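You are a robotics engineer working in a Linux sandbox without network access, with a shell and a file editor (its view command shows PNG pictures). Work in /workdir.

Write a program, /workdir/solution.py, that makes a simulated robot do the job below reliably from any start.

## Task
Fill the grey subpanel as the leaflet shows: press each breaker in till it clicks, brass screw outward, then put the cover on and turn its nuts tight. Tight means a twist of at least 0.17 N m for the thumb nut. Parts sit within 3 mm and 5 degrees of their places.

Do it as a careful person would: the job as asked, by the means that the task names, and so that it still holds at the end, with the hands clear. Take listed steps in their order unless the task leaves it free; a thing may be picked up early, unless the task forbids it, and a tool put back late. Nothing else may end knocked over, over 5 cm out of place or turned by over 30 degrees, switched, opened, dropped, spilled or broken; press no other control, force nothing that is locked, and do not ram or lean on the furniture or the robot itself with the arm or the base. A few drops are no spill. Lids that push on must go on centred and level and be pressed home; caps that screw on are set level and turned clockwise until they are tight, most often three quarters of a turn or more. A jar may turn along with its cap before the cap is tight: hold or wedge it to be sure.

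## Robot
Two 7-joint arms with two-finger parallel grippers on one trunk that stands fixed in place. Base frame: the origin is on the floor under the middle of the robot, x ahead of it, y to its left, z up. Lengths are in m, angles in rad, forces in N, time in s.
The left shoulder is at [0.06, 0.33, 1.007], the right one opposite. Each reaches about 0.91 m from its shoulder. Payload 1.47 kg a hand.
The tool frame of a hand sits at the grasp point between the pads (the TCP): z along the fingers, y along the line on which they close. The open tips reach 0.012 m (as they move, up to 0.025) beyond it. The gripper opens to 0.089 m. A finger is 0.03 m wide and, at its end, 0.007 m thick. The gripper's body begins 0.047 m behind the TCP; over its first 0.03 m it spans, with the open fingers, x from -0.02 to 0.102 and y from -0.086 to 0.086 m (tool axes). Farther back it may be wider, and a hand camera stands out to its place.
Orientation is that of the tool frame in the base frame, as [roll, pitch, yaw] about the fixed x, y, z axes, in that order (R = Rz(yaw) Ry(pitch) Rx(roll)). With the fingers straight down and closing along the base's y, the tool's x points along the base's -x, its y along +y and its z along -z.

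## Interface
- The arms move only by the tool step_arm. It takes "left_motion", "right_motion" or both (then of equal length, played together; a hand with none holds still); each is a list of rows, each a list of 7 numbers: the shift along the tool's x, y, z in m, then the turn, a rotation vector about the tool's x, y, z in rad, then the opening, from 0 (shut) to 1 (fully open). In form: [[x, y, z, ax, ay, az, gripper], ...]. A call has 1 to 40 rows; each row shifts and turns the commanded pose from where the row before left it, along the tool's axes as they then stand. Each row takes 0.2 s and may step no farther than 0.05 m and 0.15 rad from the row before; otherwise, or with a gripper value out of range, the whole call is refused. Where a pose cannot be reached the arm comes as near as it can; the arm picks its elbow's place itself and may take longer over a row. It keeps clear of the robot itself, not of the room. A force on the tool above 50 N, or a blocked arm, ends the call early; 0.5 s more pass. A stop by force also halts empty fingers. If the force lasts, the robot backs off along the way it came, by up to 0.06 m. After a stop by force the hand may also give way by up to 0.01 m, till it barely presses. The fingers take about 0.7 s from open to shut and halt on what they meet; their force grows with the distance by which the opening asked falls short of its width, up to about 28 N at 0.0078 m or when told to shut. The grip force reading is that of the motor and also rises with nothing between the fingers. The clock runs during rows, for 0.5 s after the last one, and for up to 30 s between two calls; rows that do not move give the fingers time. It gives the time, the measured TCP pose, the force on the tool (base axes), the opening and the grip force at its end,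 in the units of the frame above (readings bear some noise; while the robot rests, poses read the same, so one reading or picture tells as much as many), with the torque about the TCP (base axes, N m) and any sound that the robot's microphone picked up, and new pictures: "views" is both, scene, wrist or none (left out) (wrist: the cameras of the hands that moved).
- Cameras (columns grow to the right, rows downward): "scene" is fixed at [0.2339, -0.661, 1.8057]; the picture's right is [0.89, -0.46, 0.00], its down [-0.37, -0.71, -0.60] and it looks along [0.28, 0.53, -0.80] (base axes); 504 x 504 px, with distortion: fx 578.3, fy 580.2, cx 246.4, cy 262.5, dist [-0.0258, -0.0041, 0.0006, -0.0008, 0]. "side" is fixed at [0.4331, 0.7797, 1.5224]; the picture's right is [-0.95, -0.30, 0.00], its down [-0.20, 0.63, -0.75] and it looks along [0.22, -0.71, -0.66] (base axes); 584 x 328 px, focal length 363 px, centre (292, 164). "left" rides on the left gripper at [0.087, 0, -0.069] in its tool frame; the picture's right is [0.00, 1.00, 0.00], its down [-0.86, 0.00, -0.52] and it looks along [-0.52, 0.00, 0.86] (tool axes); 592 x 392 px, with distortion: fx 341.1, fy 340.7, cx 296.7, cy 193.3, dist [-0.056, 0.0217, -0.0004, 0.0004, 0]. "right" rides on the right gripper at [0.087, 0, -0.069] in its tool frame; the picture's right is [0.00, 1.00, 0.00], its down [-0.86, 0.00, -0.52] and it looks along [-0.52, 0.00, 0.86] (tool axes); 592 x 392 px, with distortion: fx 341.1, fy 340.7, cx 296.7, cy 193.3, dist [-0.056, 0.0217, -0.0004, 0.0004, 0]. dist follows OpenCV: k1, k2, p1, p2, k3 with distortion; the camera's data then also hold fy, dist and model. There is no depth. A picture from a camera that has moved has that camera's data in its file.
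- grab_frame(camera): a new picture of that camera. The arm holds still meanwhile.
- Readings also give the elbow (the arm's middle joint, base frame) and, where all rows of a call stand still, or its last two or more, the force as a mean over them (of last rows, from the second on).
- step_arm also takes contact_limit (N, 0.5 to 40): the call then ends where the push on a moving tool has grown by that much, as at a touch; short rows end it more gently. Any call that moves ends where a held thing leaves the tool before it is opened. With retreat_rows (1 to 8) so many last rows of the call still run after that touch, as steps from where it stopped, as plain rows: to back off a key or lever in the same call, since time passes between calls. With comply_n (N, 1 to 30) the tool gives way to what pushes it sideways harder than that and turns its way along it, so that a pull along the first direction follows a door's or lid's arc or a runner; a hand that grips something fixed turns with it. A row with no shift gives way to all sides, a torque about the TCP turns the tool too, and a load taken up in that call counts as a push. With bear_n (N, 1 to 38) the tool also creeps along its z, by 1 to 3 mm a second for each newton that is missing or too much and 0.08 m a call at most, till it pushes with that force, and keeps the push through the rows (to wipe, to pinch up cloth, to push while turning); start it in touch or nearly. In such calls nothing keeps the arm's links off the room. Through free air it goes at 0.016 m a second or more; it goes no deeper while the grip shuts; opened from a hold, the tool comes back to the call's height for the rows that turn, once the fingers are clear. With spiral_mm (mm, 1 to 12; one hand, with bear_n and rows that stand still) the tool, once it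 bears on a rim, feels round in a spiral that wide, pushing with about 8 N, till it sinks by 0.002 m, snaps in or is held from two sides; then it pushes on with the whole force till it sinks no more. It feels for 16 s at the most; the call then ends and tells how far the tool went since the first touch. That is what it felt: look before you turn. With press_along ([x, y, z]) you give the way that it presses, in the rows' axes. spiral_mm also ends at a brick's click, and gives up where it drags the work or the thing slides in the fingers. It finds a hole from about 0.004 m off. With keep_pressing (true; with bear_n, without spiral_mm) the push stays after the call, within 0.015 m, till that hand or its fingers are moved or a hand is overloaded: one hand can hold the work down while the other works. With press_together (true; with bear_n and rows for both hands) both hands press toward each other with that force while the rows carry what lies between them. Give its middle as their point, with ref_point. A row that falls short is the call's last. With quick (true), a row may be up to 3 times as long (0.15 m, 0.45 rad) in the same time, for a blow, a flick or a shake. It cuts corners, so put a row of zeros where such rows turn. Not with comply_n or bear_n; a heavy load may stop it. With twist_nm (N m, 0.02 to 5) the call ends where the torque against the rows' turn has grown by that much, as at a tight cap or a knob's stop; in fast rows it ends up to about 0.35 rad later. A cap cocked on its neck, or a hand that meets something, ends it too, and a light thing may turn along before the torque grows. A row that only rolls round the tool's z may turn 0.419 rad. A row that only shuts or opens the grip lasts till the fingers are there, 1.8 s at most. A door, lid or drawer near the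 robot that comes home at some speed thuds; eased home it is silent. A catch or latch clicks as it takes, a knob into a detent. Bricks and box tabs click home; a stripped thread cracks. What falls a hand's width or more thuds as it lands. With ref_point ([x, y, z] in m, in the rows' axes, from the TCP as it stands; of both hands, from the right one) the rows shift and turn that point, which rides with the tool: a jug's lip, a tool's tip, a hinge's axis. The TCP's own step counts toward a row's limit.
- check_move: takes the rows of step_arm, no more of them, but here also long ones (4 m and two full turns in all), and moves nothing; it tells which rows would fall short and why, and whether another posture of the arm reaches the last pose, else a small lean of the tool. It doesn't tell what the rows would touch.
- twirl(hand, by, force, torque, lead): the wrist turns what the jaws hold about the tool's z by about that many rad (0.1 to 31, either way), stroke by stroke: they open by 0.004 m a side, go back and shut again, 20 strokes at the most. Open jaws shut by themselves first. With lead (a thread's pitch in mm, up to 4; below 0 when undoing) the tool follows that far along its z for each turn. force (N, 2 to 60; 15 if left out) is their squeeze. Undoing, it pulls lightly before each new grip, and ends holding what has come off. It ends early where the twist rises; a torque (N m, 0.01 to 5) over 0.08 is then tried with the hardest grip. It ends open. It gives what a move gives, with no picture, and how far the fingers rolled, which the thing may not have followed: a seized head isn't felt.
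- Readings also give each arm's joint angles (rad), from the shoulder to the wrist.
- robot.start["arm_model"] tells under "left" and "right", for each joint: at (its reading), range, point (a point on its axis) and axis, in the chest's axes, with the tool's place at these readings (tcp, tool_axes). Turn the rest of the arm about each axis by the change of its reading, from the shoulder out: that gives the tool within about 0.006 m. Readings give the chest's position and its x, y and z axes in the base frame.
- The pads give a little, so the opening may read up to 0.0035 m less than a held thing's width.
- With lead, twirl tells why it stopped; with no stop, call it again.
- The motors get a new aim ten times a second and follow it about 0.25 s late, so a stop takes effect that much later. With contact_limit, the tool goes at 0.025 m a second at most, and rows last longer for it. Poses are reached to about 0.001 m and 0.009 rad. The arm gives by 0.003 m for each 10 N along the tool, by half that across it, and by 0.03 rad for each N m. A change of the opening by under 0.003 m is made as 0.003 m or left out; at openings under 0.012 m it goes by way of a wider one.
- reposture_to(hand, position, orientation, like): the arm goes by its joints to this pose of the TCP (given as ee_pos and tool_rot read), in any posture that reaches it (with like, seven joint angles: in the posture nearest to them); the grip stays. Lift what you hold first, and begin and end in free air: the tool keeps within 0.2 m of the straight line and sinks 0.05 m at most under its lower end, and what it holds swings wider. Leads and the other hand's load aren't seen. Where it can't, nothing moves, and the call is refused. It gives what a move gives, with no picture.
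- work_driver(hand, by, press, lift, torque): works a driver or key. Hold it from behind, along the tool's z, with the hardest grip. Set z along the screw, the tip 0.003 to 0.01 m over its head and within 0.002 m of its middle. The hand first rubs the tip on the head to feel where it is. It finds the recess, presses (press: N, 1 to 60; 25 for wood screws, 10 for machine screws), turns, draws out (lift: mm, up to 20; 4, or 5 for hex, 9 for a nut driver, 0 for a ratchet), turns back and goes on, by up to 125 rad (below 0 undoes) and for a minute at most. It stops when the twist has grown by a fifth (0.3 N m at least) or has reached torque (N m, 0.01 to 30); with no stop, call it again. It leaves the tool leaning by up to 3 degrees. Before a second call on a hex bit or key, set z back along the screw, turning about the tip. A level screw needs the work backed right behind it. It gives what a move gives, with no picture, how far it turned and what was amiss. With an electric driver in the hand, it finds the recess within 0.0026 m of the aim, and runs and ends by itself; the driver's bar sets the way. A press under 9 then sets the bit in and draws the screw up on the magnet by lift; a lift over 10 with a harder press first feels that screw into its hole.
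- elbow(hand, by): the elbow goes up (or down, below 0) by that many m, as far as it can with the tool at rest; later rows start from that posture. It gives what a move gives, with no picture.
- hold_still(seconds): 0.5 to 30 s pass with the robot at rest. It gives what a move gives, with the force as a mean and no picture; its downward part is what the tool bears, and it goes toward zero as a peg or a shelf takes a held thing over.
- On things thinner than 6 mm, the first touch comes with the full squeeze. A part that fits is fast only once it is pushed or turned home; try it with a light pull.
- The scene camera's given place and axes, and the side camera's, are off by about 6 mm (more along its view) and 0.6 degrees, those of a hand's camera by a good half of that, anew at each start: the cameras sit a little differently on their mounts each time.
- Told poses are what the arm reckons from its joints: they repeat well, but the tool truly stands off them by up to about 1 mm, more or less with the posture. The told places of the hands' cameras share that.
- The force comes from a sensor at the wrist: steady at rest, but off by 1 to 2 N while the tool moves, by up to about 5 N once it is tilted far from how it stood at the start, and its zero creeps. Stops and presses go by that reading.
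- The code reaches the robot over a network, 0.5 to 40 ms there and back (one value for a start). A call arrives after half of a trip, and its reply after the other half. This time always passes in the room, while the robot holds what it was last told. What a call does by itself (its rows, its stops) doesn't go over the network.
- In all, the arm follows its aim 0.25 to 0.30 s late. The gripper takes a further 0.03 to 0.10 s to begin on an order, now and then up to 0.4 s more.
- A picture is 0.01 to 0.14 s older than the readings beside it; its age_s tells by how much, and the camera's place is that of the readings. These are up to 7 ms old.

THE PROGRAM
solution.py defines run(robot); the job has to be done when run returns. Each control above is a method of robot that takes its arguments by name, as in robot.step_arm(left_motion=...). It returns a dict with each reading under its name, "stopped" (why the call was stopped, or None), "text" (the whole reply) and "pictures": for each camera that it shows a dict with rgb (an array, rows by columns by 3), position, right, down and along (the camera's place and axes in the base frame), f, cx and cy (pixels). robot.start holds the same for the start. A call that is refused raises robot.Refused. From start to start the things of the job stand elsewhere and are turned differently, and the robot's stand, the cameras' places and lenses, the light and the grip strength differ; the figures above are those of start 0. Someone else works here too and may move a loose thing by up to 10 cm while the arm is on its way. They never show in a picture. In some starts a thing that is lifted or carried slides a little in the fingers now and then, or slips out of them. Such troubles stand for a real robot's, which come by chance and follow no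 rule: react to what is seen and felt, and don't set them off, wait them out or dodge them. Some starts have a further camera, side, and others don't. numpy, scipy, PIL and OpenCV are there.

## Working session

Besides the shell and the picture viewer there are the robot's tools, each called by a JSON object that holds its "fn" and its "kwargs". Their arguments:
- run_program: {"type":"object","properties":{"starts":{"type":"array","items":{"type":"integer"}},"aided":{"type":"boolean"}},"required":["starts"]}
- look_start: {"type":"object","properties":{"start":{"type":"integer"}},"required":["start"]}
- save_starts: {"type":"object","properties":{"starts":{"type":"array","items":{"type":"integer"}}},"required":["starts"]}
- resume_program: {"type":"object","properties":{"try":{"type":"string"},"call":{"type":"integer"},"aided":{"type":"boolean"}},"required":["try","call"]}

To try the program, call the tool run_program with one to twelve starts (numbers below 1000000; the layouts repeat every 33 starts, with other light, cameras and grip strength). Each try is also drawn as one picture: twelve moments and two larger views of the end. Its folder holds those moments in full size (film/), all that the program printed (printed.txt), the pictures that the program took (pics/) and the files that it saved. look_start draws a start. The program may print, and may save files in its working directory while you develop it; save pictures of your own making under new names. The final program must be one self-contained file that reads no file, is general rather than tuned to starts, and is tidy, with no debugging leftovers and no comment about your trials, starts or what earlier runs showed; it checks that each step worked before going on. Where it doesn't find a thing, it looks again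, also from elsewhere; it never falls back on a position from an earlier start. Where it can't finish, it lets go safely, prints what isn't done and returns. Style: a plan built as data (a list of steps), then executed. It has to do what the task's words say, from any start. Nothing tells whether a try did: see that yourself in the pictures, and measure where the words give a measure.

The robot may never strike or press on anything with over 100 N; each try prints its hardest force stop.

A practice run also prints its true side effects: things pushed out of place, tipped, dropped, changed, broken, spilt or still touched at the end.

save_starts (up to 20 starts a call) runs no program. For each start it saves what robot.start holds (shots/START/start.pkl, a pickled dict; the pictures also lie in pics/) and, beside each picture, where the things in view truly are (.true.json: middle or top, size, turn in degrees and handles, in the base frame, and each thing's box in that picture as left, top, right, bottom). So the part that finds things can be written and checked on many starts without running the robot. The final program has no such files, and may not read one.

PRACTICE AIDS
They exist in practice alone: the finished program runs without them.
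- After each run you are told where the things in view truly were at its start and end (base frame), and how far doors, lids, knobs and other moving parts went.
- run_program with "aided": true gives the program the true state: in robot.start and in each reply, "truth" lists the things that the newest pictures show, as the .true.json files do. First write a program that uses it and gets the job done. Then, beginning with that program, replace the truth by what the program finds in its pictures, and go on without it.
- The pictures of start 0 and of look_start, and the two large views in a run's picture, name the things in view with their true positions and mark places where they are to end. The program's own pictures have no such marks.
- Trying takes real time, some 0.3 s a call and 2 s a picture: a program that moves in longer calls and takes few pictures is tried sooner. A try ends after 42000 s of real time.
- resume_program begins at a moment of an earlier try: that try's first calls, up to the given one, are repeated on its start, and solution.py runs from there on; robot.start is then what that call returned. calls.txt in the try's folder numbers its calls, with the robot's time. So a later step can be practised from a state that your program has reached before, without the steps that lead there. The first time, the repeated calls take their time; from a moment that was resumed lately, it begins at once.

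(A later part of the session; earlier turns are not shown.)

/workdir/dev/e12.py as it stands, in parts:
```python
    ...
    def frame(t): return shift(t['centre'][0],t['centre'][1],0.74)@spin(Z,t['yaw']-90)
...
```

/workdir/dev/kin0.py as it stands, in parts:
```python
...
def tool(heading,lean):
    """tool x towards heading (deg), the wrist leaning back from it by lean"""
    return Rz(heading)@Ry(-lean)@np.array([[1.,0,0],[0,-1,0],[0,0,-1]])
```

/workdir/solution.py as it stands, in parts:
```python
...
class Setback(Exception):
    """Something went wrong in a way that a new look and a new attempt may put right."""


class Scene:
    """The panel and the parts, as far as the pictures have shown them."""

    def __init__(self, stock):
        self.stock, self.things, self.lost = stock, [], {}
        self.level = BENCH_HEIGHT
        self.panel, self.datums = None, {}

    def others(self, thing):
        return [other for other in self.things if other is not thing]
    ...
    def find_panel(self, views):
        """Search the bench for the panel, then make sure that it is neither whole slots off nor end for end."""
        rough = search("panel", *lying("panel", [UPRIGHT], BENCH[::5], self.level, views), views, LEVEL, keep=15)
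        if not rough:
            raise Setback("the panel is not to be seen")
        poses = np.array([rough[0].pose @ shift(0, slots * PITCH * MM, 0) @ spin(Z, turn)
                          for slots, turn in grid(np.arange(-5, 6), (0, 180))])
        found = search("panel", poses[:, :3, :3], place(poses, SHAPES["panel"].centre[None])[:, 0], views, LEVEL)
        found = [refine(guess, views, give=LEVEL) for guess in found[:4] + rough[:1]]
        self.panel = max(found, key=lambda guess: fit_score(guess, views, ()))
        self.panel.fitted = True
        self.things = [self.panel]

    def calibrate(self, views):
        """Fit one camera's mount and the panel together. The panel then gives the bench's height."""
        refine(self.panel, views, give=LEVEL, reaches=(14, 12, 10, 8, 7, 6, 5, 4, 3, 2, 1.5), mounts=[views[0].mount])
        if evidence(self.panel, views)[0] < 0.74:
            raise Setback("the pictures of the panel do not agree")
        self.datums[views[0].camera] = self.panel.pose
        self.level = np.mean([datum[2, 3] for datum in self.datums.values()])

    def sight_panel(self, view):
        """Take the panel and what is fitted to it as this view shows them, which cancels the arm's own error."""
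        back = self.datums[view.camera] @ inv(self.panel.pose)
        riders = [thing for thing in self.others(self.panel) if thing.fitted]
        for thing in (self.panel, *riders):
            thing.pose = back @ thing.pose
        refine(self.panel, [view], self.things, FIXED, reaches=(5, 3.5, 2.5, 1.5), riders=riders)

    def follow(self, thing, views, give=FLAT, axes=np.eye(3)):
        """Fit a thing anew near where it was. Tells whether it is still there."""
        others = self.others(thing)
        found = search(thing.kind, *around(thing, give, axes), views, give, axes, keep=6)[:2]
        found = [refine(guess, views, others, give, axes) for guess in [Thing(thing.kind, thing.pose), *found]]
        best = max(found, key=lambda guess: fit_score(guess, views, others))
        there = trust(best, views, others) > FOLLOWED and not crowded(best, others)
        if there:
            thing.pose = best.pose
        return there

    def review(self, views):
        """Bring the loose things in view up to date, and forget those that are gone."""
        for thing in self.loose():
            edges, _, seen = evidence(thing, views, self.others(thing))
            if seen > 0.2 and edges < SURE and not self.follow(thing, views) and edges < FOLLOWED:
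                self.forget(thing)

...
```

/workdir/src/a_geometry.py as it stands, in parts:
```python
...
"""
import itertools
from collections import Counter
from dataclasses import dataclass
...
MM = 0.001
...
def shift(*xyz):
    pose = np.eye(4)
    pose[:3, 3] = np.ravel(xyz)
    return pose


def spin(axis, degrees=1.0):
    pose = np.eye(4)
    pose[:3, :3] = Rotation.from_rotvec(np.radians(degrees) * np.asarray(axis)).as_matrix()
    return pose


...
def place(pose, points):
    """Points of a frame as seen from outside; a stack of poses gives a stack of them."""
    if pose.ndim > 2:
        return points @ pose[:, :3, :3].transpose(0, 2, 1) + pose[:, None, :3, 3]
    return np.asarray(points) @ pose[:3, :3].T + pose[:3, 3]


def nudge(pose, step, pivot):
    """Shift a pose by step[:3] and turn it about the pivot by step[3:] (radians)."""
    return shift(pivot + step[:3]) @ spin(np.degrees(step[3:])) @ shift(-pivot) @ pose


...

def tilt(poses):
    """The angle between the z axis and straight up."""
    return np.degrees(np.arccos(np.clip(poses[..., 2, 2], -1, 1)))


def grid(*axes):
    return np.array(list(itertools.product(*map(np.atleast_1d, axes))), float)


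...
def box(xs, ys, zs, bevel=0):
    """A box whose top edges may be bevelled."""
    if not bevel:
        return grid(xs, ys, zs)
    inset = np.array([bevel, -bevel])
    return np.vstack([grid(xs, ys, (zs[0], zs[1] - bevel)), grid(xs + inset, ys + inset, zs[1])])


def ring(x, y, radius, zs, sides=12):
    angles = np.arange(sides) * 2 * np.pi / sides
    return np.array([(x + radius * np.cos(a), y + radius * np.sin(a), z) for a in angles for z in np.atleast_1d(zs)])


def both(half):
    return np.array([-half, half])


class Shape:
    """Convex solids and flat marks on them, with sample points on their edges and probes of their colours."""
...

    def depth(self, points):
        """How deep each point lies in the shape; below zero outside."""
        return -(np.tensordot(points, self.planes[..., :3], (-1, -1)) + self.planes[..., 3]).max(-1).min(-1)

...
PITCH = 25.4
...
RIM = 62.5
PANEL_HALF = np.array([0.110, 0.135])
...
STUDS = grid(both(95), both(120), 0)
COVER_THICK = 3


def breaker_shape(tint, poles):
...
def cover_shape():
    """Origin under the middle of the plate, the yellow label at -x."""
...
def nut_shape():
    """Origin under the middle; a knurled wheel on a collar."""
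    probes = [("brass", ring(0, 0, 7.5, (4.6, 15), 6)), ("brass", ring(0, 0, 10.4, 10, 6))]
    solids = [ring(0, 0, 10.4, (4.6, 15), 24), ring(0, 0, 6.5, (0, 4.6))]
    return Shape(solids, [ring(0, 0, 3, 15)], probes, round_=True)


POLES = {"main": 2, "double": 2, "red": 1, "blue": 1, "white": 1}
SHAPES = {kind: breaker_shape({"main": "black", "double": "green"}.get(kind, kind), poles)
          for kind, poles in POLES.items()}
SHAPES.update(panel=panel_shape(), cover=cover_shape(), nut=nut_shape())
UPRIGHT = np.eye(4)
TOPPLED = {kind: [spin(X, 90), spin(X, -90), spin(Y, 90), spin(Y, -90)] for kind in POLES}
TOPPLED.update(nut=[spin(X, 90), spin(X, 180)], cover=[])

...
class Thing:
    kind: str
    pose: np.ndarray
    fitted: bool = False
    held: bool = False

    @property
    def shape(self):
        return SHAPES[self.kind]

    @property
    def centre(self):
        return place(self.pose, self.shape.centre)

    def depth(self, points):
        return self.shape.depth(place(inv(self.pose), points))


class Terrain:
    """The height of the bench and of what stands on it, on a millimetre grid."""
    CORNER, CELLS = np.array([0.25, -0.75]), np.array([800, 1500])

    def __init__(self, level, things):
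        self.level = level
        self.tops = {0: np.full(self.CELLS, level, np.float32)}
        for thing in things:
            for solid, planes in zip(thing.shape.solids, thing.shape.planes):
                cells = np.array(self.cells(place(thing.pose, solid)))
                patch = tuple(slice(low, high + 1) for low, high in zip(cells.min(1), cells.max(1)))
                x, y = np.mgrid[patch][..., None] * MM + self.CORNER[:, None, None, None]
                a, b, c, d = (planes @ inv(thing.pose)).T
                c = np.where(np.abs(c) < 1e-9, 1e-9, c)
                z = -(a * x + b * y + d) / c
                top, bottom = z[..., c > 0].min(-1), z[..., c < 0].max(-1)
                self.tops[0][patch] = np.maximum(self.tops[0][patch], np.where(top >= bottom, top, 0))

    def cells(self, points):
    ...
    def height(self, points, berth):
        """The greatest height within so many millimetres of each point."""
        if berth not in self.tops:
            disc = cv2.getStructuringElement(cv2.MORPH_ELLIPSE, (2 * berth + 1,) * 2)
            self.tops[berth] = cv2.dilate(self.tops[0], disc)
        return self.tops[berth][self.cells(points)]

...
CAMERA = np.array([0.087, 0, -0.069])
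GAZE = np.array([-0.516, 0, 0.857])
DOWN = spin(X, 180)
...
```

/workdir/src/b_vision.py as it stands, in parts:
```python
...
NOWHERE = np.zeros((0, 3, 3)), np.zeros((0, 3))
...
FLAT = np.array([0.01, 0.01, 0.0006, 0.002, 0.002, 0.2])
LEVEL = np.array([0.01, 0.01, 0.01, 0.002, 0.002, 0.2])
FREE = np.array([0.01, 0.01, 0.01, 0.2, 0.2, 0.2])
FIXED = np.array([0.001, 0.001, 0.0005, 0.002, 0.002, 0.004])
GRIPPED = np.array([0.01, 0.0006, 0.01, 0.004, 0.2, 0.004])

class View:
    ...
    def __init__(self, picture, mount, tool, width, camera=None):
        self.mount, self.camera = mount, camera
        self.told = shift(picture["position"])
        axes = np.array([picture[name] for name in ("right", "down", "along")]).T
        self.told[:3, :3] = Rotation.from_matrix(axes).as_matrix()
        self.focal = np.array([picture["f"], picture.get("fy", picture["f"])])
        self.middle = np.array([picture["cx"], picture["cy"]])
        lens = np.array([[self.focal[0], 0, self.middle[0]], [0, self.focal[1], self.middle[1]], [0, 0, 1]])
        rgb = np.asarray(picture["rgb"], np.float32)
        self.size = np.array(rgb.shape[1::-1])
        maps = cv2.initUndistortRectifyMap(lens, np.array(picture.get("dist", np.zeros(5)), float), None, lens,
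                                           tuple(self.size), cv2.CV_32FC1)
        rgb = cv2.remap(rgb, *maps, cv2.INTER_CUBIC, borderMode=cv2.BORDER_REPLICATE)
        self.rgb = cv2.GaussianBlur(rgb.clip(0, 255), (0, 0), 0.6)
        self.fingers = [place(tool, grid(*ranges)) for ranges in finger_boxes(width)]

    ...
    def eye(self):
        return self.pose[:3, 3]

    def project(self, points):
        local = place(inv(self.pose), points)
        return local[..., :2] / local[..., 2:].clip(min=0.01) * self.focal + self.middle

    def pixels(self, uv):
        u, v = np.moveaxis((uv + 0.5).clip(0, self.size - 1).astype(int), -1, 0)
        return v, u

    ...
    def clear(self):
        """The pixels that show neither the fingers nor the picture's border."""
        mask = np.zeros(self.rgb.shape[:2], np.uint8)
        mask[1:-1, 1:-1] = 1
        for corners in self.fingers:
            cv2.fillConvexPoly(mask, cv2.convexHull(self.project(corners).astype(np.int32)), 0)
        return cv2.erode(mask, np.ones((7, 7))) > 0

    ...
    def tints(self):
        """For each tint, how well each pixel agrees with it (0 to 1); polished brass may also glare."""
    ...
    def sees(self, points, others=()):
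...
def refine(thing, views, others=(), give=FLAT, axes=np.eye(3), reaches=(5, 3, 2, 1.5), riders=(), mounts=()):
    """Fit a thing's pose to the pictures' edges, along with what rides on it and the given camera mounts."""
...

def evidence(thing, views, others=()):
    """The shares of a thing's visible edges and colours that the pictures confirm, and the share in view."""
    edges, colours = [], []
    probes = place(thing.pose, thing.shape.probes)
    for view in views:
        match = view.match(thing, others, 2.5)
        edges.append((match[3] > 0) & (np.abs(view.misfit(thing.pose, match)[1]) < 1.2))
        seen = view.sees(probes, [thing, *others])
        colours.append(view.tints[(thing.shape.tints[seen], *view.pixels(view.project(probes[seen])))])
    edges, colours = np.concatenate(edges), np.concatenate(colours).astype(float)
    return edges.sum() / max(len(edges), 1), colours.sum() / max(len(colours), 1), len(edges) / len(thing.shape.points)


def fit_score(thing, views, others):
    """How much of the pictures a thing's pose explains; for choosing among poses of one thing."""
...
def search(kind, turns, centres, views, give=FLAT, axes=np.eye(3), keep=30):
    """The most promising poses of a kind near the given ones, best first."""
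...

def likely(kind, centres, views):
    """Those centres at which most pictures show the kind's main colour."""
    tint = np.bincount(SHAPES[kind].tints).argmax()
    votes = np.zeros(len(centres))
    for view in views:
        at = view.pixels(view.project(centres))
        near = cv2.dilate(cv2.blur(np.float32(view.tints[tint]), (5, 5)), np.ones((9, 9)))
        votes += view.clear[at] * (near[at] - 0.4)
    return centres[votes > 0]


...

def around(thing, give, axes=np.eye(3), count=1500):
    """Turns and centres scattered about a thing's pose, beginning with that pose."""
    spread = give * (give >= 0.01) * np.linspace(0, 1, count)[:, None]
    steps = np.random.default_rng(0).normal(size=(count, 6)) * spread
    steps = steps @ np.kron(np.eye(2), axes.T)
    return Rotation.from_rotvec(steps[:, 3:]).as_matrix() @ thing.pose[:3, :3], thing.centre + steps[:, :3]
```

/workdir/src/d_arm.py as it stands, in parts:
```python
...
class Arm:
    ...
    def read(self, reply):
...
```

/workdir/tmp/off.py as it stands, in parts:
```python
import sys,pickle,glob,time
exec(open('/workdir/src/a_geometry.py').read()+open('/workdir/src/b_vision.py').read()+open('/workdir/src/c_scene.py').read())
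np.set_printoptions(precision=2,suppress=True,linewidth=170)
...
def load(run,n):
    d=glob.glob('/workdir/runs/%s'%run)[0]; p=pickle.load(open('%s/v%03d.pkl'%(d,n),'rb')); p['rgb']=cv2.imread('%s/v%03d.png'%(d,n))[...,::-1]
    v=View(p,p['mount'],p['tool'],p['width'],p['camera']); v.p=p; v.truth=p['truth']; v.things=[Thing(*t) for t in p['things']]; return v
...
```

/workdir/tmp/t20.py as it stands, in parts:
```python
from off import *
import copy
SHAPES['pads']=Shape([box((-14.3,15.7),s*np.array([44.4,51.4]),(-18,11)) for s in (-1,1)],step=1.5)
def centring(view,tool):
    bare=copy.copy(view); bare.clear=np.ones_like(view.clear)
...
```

```bash
cd /workdir && cp -r src /workdir/tmp/src_020 && python - <<'E'
import re
def sub(f,a,b,n=1):
    s=open(f).read(); assert s.count(a)>=1,(f,a); open(f,'w').write(s.replace(a,b,n))
g='src/a_geometry.py'
sub(g,"import itertools\n","import copy\nimport itertools\n")
sub(g,'''def tilt(poses):''','''def upward(tools):
    """The steepest direction between the pads of a tool pose, scaled to rise by one."""
    way = Z - tools[..., 2:3, 1] * tools[..., :3, 1]
    return way / way[..., 2:]


def drawn_back(tool, height):
    return shift(upward(tool) * height) @ tool


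def tilt(poses):''')
sub(g,'''    probes = [("brass", ring(0, 0, 7.5, (4.6, 15), 6)), ("brass", ring(0, 0, 10.4, 10, 6))]
    solids = [ring(0, 0, 10.4, (4.6, 15), 24), ring(0, 0, 6.5, (0, 4.6))]
    return Shape(solids, [ring(0, 0, 3, 15)], probes, round_=True)
''','''    probes = [("brass", ring(0, 0, 8, (5, NUT_TOP), 6)), ("brass", ring(0, 0, 10.5, 10, 6)),
              ("brass", ring(0, 0, 5.2, 0, 3)), ("brass", ring(0, 0, 7, 2.5, 6))]
    solids = [ring(0, 0, 10.55, (5, NUT_TOP), 24), ring(0, 0, 7, (0, 5), 24)]
    return Shape(solids, [ring(0, 0, 3.3, z) for z in (0, NUT_TOP)], probes, round_=True)


def pads_shape():
    """The finger tips, fully open, in the tool's frame."""
    return Shape([box((-14.3, 15.7), side * np.array([44.4, 51.4]), (-18, 11)) for side in (-1, 1)], step=1.5)
''')
sub(g,"COVER_THICK = 3\n","COVER_THICK = 3\nNUT_TOP = 15\n")
sub(g,"cover=cover_shape(), nut=nut_shape())","cover=cover_shape(), nut=nut_shape(), pads=pads_shape())")
sub(g,"spin(Y, 90), spin(Y, -90)] for kind in POLES}","spin(Y, 90), spin(Y, -90), spin(Y, 195)] for kind in POLES}")
sub(g,"nut=[spin(X, 90), spin(X, 180)]","nut=[spin(X, 55), spin(X, 90), spin(X, 180)]")
sub(g,'''    def depth(self, points):
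        return self.shape.depth(place(inv(self.pose), points))
''','''    @property
    def points(self):
        return place(self.pose, self.shape.points)

    def depth(self, points):
        return self.shape.depth(place(inv(self.pose), points))
''')
sub(g,'''    """The height of the bench and of what stands on it, on a millimetre grid."""
    CORNER, CELLS = np.array([0.25, -0.75]), np.array([800, 1500])

    def __init__(self, level, things):
        self.level = level
        self.tops = {0: np.full(self.CELLS, level, np.float32)}
        for thing in things:
            for solid, planes in zip(thing.shape.solids, thing.shape.planes):
                cells = np.array(self.cells(place(thing.pose, solid)))
''','''    """The height of the bench and of what stands on it, on a millimetre grid, once all is moved by tipping."""
    CORNER, CELLS = np.array([0.25, -0.75]), np.array([800, 1500])

    def __init__(self, level, things, tipping=UPRIGHT):
        self.level = level
        x, y = (corner + np.arange(count, dtype=np.float32) * MM for corner, count in zip(self.CORNER, self.CELLS))
        a, b, c, d = inv(tipping)[2]
        self.tops = {0: np.float32(np.add.outer(level - d - a * x, -b * y) / c)}
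        for thing in things:
            pose = tipping @ thing.pose
            for solid, planes in zip(thing.shape.solids, thing.shape.planes):
                cells = np.array(self.cells(place(pose, solid)))
''')
sub(g,"(planes @ inv(thing.pose)).T","(planes @ inv(pose)).T")

v='src/b_vision.py'
sub(v,"GRIPPED = np.array([0.01, 0.0006, 0.01, 0.004, 0.2, 0.004])","HELD = np.array([0.002, 0.0005, 0.0003, 0.006, 0.008, 0.004])\nSLIDING = np.array([0.01, 0.0006, 0.01, 0.008, 0.2, 0.004])\nSIDEWAYS = np.array([0.002, 0.005, 0.002, 0.0001, 0.0001, 0.0001])")
sub(v,"self.mount, self.camera = mount, camera","self.mount, self.tool, self.camera = mount, tool, camera")
sub(v,'''def evidence(thing''','''def off_centre(view):
    """How far to the side of the told TCP a picture shows the middle between the open pads."""
    whole = copy.copy(view)
    whole.clear = np.ones_like(view.clear)
    pads = refine(Thing("pads", view.tool), [whole], (), SIDEWAYS, view.tool[:3, :3], (8, 6, 4, 3, 2))
    return (inv(view.tool) @ pads.pose)[1, 3]


def evidence(thing''')
s=open(v).read(); i=s.index('def likely(')
s=s[:i]+'''def best_of(guesses, views, others, give, axes=np.eye(3)):
    """Refine the guesses and give the best. Edges leave its tilt in doubt, so nearby tilts are tried too."""
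    def choose(things):
        return max((refine(Thing(t.kind, t.pose), views, others, give, axes) for t in things),
                   key=lambda thing: fit_score(thing, views, others))

    best = choose(guesses)
    top = best.points[best.points[:, 2] > best.centre[2]].mean(0)
    steps = [np.r_[0, 0, 0, axes[:, k] * angle] for k in range(2) if give[3 + k] >= 0.01 for angle in both(0.055)]
    return choose([best, *(Thing(best.kind, nudge(best.pose, step, top)) for step in steps)]) if steps else best


def fit_near(thing, views, others, give, axes=np.eye(3)):
    found = search(thing.kind, *around(thing, give, axes), views, give, axes, keep=6)
    return best_of([thing, *found], views, others, give, axes)


def colour_votes(kind, centres, views):
    """For each centre, by how much the pictures show the kind's main colour all round it."""
    shape, votes = SHAPES[kind], np.zeros(len(centres))
    tint = np.bincount(shape.tints).argmax()
    for view in views if len(centres) else ():
        at = view.pixels(view.project(centres))
        size = 1 + int(0.3 * shape.radius * view.focal[0] / np.median(norm(centres - view.eye, axis=1)))
        near = cv2.dilate(cv2.blur(np.float32(view.tints[tint]), (size, size)), np.ones((7, 7)))
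        votes += view.clear[at] * (near[at] - 0.3)
    return votes


def lying(kind, attitudes, spots, views):
    """Turns and centres of a kind that rests on these points, in these attitudes and any heading."""
    shape, turns, centres = SHAPES[kind], [NOWHERE[0]], [NOWHERE[1]]
    for attitude in attitudes:
        there = spots - Z * place(attitude, shape.corners - shape.centre)[:, 2].min()
        there = there[colour_votes(kind, there, views) > 0] if shape.radius < 0.1 else there
        step = 360 if shape.round and abs(attitude[2, 2]) > 0.9 else 15 if shape.radius < 0.1 else 10
        for angle in range(0, 360, step):
            turns.append(np.broadcast_to((spin(Z, angle) @ attitude)[:3, :3], (len(there), 3, 3)))
            centres.append(there)
    return np.concatenate(turns), np.concatenate(centres)


'''+s[s.index('def around('):]
open(v,'w').write(s)
E
cat > src/c_scene.py <<'E'
# ---------------------------------------------------------------- what is where

BENCH_HEIGHT = 0.74
BENCH = grid(np.arange(0.48, 0.9, 0.006), np.arange(-0.55, 0.55, 0.006))
BATTENS = 0.014

# The share of a thing's edges that the pictures must confirm.
SURE, FOUND, FOLLOWED = 0.7, 0.6, 0.5


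class Setback(Exception):
    """Something went wrong in a way that a new look and a new attempt may put right."""


class Scene:
    """The panel and the parts, as far as the pictures have shown them."""

    def __init__(self, stock):
        self.stock, self.things, self.lost = stock, [], {}
        self.level = BENCH_HEIGHT
        self.panel, self.datums = None, {}
        self.chance = np.random.default_rng(0)

    def others(self, thing):
        return [other for other in self.things if other is not thing]

    def loose(self, kind=None):
        return [thing for thing in self.things if not (thing.fitted or thing.held) and kind in (None, thing.kind)]

    def missing(self):
        return self.stock - Counter(thing.kind for thing in self.things)

    def forget(self, thing):
        if thing in self.things:
            self.things.remove(thing)
            self.lost[thing.kind] = thing

    def on_panel(self, thing):
        return (np.abs(place(inv(self.panel.pose), thing.centre)[:2]) < PANEL_HALF).all()

    def terrain(self, without=None, tipping=UPRIGHT):
        return Terrain(self.level, self.others(without), tipping)

    # The panel

    def find_panel(self, views):
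        """Search the bench for the panel, then make sure that it is not whole slots off."""
        spots = np.c_[BENCH, np.full(len(BENCH), self.level)][::5]
        rough = search("panel", *lying("panel", [UPRIGHT], spots, views), views, LEVEL, keep=15)
        if not rough:
            raise Setback("the panel is not to be seen")
        poses = np.array([rough[0].pose @ shift(0, slots * PITCH * MM, 0) @ spin(Z, turn)
                          for slots, turn in grid(np.arange(-5, 6), (0, 180))])
        found = search("panel", poses[:, :3, :3], place(poses, SHAPES["panel"].centre[None])[:, 0], views, LEVEL)
        self.panel = best_of(found[:4] + rough[:1], views, (), LEVEL)
        self.panel.fitted = True
        self.things, self.datums = [self.panel], {}

    def calibrate(self, views):
        """Fit one camera's mount and the panel together. The panel then gives the bench's height."""
        refine(self.panel, views, give=LEVEL, reaches=(14, 12, 10, 8, 7, 6, 5, 4, 3, 2, 1.5), mounts=[views[0].mount])
        if not self.datums:
            twin = Thing("panel", self.panel.pose @ spin(Z, 180))
            self.panel.pose = best_of([self.panel, twin], views, (), LEVEL).pose
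        if evidence(self.panel, views)[0] < 0.74:
            raise Setback("the pictures of the panel do not agree")
        self.datums[views[0].camera] = self.panel.pose
        self.level = np.mean([datum[2, 3] for datum in self.datums.values()])

    def sight_panel(self, view):
        """Take the panel and what is fitted to it as this view shows them, which cancels the arm's own error."""
        back = self.datums[view.camera] @ inv(self.panel.pose)
        riders = [thing for thing in self.others(self.panel) if thing.fitted]
        for thing in (self.panel, *riders):
            thing.pose = back @ thing.pose
        refine(self.panel, [view], self.things, FIXED, reaches=(5, 3.5, 2.5, 1.5), riders=riders)

    def sight_cover(self, view):
        """See where the cover lies within its play on the studs."""
        cover = next(thing for thing in self.things if thing.kind == "cover")
        seat, cover.fitted = inv(self.panel.pose) @ cover.pose, False
        self.sight_panel(view)
        cover.pose, cover.fitted = self.panel.pose @ seat, True
        refine(cover, [view], self.things, FLAT * [1, 1, 0.1, 0.1, 0.1, 1], reaches=(3, 2, 1.5))

    # Known things

    def follow(self, thing, views, give=FLAT):
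        """Fit a thing anew near where it was. Tells whether it is still there."""
        others = self.others(thing)
        best = fit_near(thing, views, others, give)
        there = trust(best, views, others) > FOLLOWED and not crowded(best, others)
        if there:
            thing.pose = best.pose
        return there

    def follow_held(self, thing, view):
        """A held thing sits as it did, give or take a little, unless the picture clearly says that it slid."""
        others, axes = self.others(thing), (view.tool @ spin(Y, -GAZE_LEAN))[:3, :3]
        refine(thing, [view], others, HELD, axes)
        slid = fit_near(thing, [view], others, SLIDING, axes)
        gain = fit_score(slid, [view], others) - fit_score(thing, [view], others)
        if gain > 8 and trust(slid, [view], others) > FOLLOWED:
            thing.pose = slid.pose

    def review(self, views):
        """Bring the loose things in view up to date, and forget those that are gone."""
        for thing in self.loose():
            edges, _, seen = evidence(thing, views, self.others(thing))
            if seen > 0.2 and edges < SURE and not self.follow(thing, views) and edges < FOLLOWED:
                self.forget(thing)

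    # Missing things

    def discover(self, views, spots, thorough):
        """Look for the missing things over these spots: upright, and if thorough then in any pose."""
        ways = [self.standing, self.toppled, self.where_lost, self.tumbled] if thorough else [self.standing]
        for kind in self.missing():
            wanted = 0
            while self.missing()[kind] not in (0, wanted):
                wanted = self.missing()[kind]
                guesses = [guess for way in ways for guess in self.guesses(kind, views, *way(kind, spots, views))]
                for _, guess, least in sorted(guesses, key=lambda guess: -guess[0]):
                    if self.missing()[kind] and self.credible(guess, views, least):
                        self.things.append(guess)

    def guesses(self, kind, views, turns, centres, give):
        """The best poses near these, either way round. One that lies flat is likelier than one that leans."""
        free = ~inside(centres, [thing for thing in self.things if thing.shape.radius < 0.1], 3 * MM)
        for guess in search(kind, turns[free], centres[free], views, give)[:4 * self.missing()[kind] + 2]:
            if not crowded(guess, self.things):
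                turn = spin(X, 180) if guess.shape.round else spin(Z, 180)
                twin = Thing(kind, guess.pose @ shift(guess.shape.centre) @ turn @ shift(-guess.shape.centre))
                best = best_of([guess, twin], views, self.things, give)
                score = fit_score(best, views, self.things)
                yield (0.85 * score, best, SURE) if give is FREE else (score, best, FOUND)

    def credible(self, thing, views, least):
        """Whether more pictures than one bear a thing out, and it neither floats nor lies within another."""
        if crowded(thing, self.things) or trust(thing, views, self.things) < least:
            return False
        trusts = [trust(thing, [view], self.things) for view in views]
        points = thing.points
        gap = (points[:, 2] - self.terrain().height(points, 4)).min() - (BATTENS + 0.006) * (thing.kind == "cover")
        sunk = inside(points, self.things, -3 * MM) | (points[:, 2] < self.level - 3 * MM)
        return np.sort(trusts)[-min(2, np.count_nonzero(trusts))] > FOLLOWED and gap < 0.004 and sunk.mean() < 0.03

    def ground(self, spots):
        """The spots, each at the height of the bench or of the panel or cover there."""
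        return np.c_[spots, Terrain(self.level, [t for t in self.things if t.shape.radius > 0.1]).height(spots, 2)]

    def standing(self, kind, spots, views):
        spots = self.ground(spots)
        if kind == "cover":
            return *lying(kind, [UPRIGHT], spots[::5] + BATTENS * Z, views), LEVEL
        if kind == "nut":
            studs = [place(self.panel.pose, (STUDS + (RIM + COVER_THICK + z) * Z) * MM) for z in (0, 3, 6)]
            spots = np.vstack([spots, *studs])
        return *lying(kind, [UPRIGHT], spots, views), FLAT

    def toppled(self, kind, spots, views):
        return *lying(kind, TOPPLED[kind], self.ground(spots), views), FLAT

    def where_lost(self, kind, spots, views):
        if kind not in self.lost:
            return *NOWHERE, FREE
        spread = np.repeat([0.01 + 0.25 * SHAPES[kind].radius, 0.35], 3)
        return *around(self.lost[kind], spread, count=30000), FREE

    def tumbled(self, kind, spots, views):
        if kind == "cover":
            return *NOWHERE, FREE
        shape = SHAPES[kind]
        heights = np.arange(0.008, 0.14, 0.006)
        centres = np.c_[np.repeat(spots, len(heights), 0), np.tile(heights + self.level, len(spots))]
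        centres = centres[centres[:, 2] < self.terrain().height(centres, int(shape.radius / MM)) + shape.radius]
        centres = centres[colour_votes(kind, centres, views) > 0]
        centres = centres[~inside(centres, self.things, 0.2 * shape.radius)]
        centres = centres[np.argsort(-colour_votes(kind, centres, views))[:1500]]
        if not len(centres):
            return *NOWHERE, FREE
        count = 20000 if shape.round else 250000
        turns = Rotation.random(count, random_state=self.chance).as_matrix()
        return turns, centres[(len(centres) * self.chance.random(count) ** 2).astype(int)], FREE


def trust(thing, views, others):
    edges, colours, seen = evidence(thing, views, others)
    return min(edges, colours + 0.25) if seen > 0.1 else 0


def inside(points, things, margin=2 * MM):
    within = np.zeros(len(points), bool)
    for thing in things:
        near = norm(points - thing.centre, axis=1) < thing.shape.radius
        within[near] |= thing.depth(points[near]) > -margin
    return within


def crowded(thing, others):
    return inside(thing.centre[None], [other for other in others if other.kind != "panel"])[0]


E
python - <<'E'
def sub(f,a,b,n=1):
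    s=open(f).read(); assert s.count(a)>=1,(f,a); open(f,'w').write(s.replace(a,b,n))
sub('/workdir/src/a_geometry.py',"GAZE = np.array([-0.516, 0, 0.857])","GAZE_LEAN = 31\nGAZE = place(spin(Y, -GAZE_LEAN), Z)")
E
cd tmp; cat > t21.py <<'E'
from off import *
TRIM={(201,'left'):-.4,(201,'right'):.5,(202,'left'):0,(202,'right'):-.3,(203,'left'):.5,(203,'right'):-1.15}
def tr(v,t):
    c=[u for u in v.truth or [] if t.kind in u['name']]
    if not c: return None
    u=min(c,key=lambda u:norm(u['centre']-t.centre)); return (np.array(u['centre'])-t.centre)*1e3,u['tilt']
for s in map(int,sys.argv[1:]):
    run='020_start%d'%s; hold=None; last=-5
    for n in range(19,260):
        try: v=load(run,n)
        except Exception: break
        h=[t for t in v.things if t.held]
        if not h: hold=None; continue
        t=h[0]; T=v.p['tool']; others=[o for o in v.things if o is not t]
        if hold is None: hold=v.p['hold']@shift(0,-TRIM[s,v.camera]*MM,0)
        t.pose=T@inv(hold); p=t.pose
        axes=(T@spin(Y,-31))[:3,:3]; t0=time.time()
        a=refine(Thing(t.kind,p),[v],others,HELD,axes); b=fit_near(a,[v],others,SLIDING,axes)
        sa,sb=fit_score(a,[v],others),fit_score(b,[v],others)
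        use=b if sb>sa+8 else a; hold=inv(use.pose)@T
        ta,tb=tr(v,a),tr(v,b)
        if ta is not None and norm(ta[0])<20 and (t.kind=='nut' or use is b or norm(ta[0])>3): print(s,n,t.kind,'%.0f %.0f'%(sa,sb),'SLID' if use is b else '    ','A',ta[0].round(1),'%.1f'%tilt(a.pose),'B',tb[0].round(1),'%.1f'%tilt(b.pose),'true',ta[1],'%.1fs'%(time.time()-t0),flush=True)
E
(python t21.py 201 202 > o1.txt &  python t21.py 203 > o2.txt; wait); cat o1.txt o2.txt
```

```text
201 30 double -25 127 SLID A [-0.9 -0.9 -5.1] 0.4 B [-1.  -0.4 -0.5] 2.5 true 2 0.7s
201 46 nut 11 15      A [-1.  -1.3 -0.1] 0.1 B [ 0.3 -1.7  0.9] 10.7 true 0 0.5s
201 49 nut 8 11      A [-1.9 -0.5 -0.9] 0.1 B [-1.3 -0.6  1.6] 4.7 true 0 0.4s
201 52 nut 7 13      A [-1.2 -0.4 -0.7] 0.2 B [-0.4 -0.8  2.1] 4.9 true 0 0.4s
201 55 nut 19 24      A [0.5 0.2 0.1] 0.2 B [ 5.5  3.8 21.9] 106.0 true 0 0.4s
201 58 nut 6 10      A [-1.9 -0.7 -0.7] 0.3 B [-1.2 -0.9  1.5] 4.7 true 0 0.4s
201 61 nut 21 22      A [-0.2  0.3 -1.2] 0.3 B [-0.2  0.2 -0.9] 3.4 true 0 0.4s
201 67 nut 20 22      A [0.4 0.5 0.3] 0.1 B [3.4 2.4 5.6] 12.1 true 0 0.4s
201 70 nut 16 19      A [0.3 0.7 0.1] 0.5 B [-0.2  0.7 -0.8] 3.7 true 2 0.4s
201 73 nut 12 14      A [-1.8 -0.6 -0.4] 0.1 B [-1.6 -0.7  0.4] 3.8 true 0 0.4s
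201 76 nut 21 22      A [-0.   0.3  0.1] 0.3 B [-0.2  0.  -0.9] 0.9 true 0 0.3s
201 79 nut 11 12      A [-0.2  1.2  0. ] 0.5 B [-0.   1.2  0.7] 4.0 true 0 0.4s
201 94 nut 12 14      A [0.2 0.6 0.5] 0.1 B [-0.6  0.2 -2.4] 3.7 true 4 0.4s
201 97 nut 9 12      A [-1.9 -1.1 -0.6] 0.3 B [-1.4 -1.4  1.1] 3.9 true 0 0.3s
201 100 nut 10 12      A [-1.9 -1.7 -0.6] 0.3 B [ 3.1 -2.7  9.3] 8.3 true 1 0.3s
202 47 red 31 88 SLID A [ 0.2 -0.2  0.3] 1.3 B [ 0.   0.3 -0.4] 0.5 true 1 0.4s
202 50 nut 13 17      A [ 0.6 -0.6 -0.1] 0.4 B [ 1.3 -0.1  2.5] 2.0 true 2 0.4s
202 132 nut 8 10      A [0.5 0.6 0.1] 0.6 B [ 0.4  0.7 -0.6] 1.9 true 0 0.4s
202 133 nut 12 11      A [0.4 1.5 0.1] 2.9 B [0.5 1.5 0.6] 0.2 true 3 0.4s
202 134 nut 6 7      A [ 0.9  1.1 -0.5] 12.3 B [ 2.6 -0.4  7.9] 5.3 true 12 0.4s
203 66 red 30 82 SLID A [-1.2 -2.  -8. ] 0.1 B [-0.8 -1.6 -1.2] 3.6 true 4 0.5s
203 80 blue 49 74 SLID A [-0.3 -1.3 -0.3] 0.3 B [-0.6 -1.4 -1.1] 0.5 true 0 0.5s
203 87 blue 67 83 SLID A [-0.8 -2.2 -0.2] 0.5 B [-0.9 -2.  -0.8] 1.5 true 2 0.5s
203 114 blue 59 71 SLID A [-0.3 -1.3 -1.5] 0.8 B [-0.4 -1.1 -1.6] 1.9 true 2 0.5s
203 119 blue 59 81 SLID A [-0.4 -1.5 -2.7] 0.2 B [ 0.2 -1.5 -1.7] 3.3 true 3 0.4s
203 126 blue 25 119 SLID A [ 0.8 -0.9 -5.2] 0.4 B [ 0.7 -0.5 -1.6] 2.7 true 2 0.5s
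203 128 blue 76 106 SLID A [ 0.6 -0.7 -1.4] 0.5 B [-0.3 -1.1 -1. ] 0.7 true 0 0.6s
203 132 white 51 78 SLID A [ 0.1 -1.8 -4.2] 0.8 B [-0.  -1.5 -1. ] 2.6 true 3 0.6s
203 138 white 52 78 SLID A [-0.5 -1.6 -4.4] 0.5 B [-0.4 -1.3 -1.8] 1.3 true 1 0.4s
203 145 cover 120 121      A [0.9 3.2 0.3] 0.2 B [0.9 3.2 0.3] 0.2 true 0 0.8s
203 155 nut 14 17      A [ 0.4  2.6 -1.3] 0.4 B [2.5 0.5 1.7] 16.0 true 1 0.4s
203 156 nut 11 12      A [ 0.   2.5 -1.3] 10.8 B [ 1.7 -0.1  9.5] 3.4 true 11 0.4s
203 179 nut 11 13      A [-0.2  2.7 -1.6] 0.3 B [0.1 2.  1.2] 4.7 true 1 0.4s
203 180 nut 18 19      A [ 0.1  1.5 -2.4] 14.1 B [ 0.1  1.6 -0.3] 15.9 true 14 0.4s
203 188 nut 16 20      A [ 0.8 -0.9  0.9] 0.5 B [ 0.3 -1.2 -0.1] 3.3 true 1 0.4s
203 189 nut 15 18      A [ 0.9 -0.5  0.6] 2.3 B [ 0.2 -1.  -0.7] 0.9 true 3 0.3s
203 194 nut -3 10 SLID A [15.   1.   4.6] 0.5 B [ 1.4 -1.5  4.1] 63.1 true 113 0.4s
203 195 nut 7 5      A [ 1.2 -1.3  3.9] 69.8 B [ 3.8 -0.6 12.5] 111.2 true 106 0.4s
203 247 nut -3 19 SLID A [ 2.2 -2.3  2.2] 0.1 B [-1.5 -2.8 17.8] 38.2 true 90 0.4s
```

```bash
cd /workdir/tmp && cat > t25.py <<'E'
from off import *
rows=[]
for run,ns in [('020_start201',range(1,101,1)),('020_start202',list(range(1,19))+list(range(131,175))),('020_start203',list(range(1,19))+list(range(146,200))),('020_start200',range(1,19))]:
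    base=load(run,19).things
    for n in ns:
        v=load(run,n)
        for t in (v.things if n>18 else base):
            if t.kind=='nut' and tilt(t.pose)<1 and (t.held or t.pose[2,3]<0.745):
                if not v.sees(t.centre[None],[o for o in base if o.kind!='nut'])[0]: continue
                g=refine(Thing('nut',t.pose),[v]); e=evidence(g,[v])
                if e[0]<.75 or e[2]<.1: continue
                P=place(g.pose,g.shape.probes); ok=v.sees(P,[g]); c=v.rgb[v.pixels(v.project(P[ok]))]
                l=np.log(c+8); rows+=[(a-b,d-b,m,p[2]*1e3,e[1]) for (a,b,d),m,p in zip(l,np.log(c.mean(1)+8),g.shape.probes[ok])]
R=np.array(rows); print(len(R))
for z in (15,10):
  for lo,hi in [(2,3.4),(3.4,3.8),(3.8,4.2),(4.2,4.6),(4.6,5),(5,5.3),(5.3,6)]:
    q=R[(R[:,2]>=lo)&(R[:,2]<hi)&(abs(R[:,3]-z)<.1)]
    if len(q): print(z,lo,len(q),np.percentile(q[:,0],[10,50,90]),np.percentile(q[:,1],[10,50,90]))
print(np.percentile(R[:,4],[1,5,25,50]))
E
python t25.py
```

```text
2998
15 2 8 [0.28 0.32 0.35] [-1.03 -0.97 -0.92]
15 3.4 138 [0.29 0.31 0.35] [-1.01 -0.92 -0.85]
15 3.8 165 [0.28 0.3  0.34] [-0.96 -0.88 -0.83]
15 4.2 366 [0.26 0.3  0.37] [-0.89 -0.82 -0.76]
15 4.6 269 [0.22 0.26 0.3 ] [-0.87 -0.78 -0.72]
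15 5 398 [0.13 0.2  0.25] [-0.81 -0.71 -0.59]
15 5.3 657 [-0.01  0.    0.08] [-0.56 -0.23 -0.  ]
10 2 43 [0.08 0.15 0.22] [-0.96 -0.81 -0.68]
10 3.4 170 [0.06 0.15 0.23] [-1.06 -0.81 -0.6 ]
10 3.8 407 [0.01 0.09 0.22] [-0.92 -0.69 -0.45]
10 4.2 259 [0.02 0.13 0.23] [-0.86 -0.54 -0.34]
10 4.6 96 [0.03 0.1  0.24] [-0.7  -0.4  -0.21]
10 5 17 [0.03 0.05 0.07] [-0.24 -0.18 -0.12]
10 5.3 5 [0.01 0.02 0.03] [-0.08 -0.07 -0.01]
[0.31 0.41 0.72 0.82]
```

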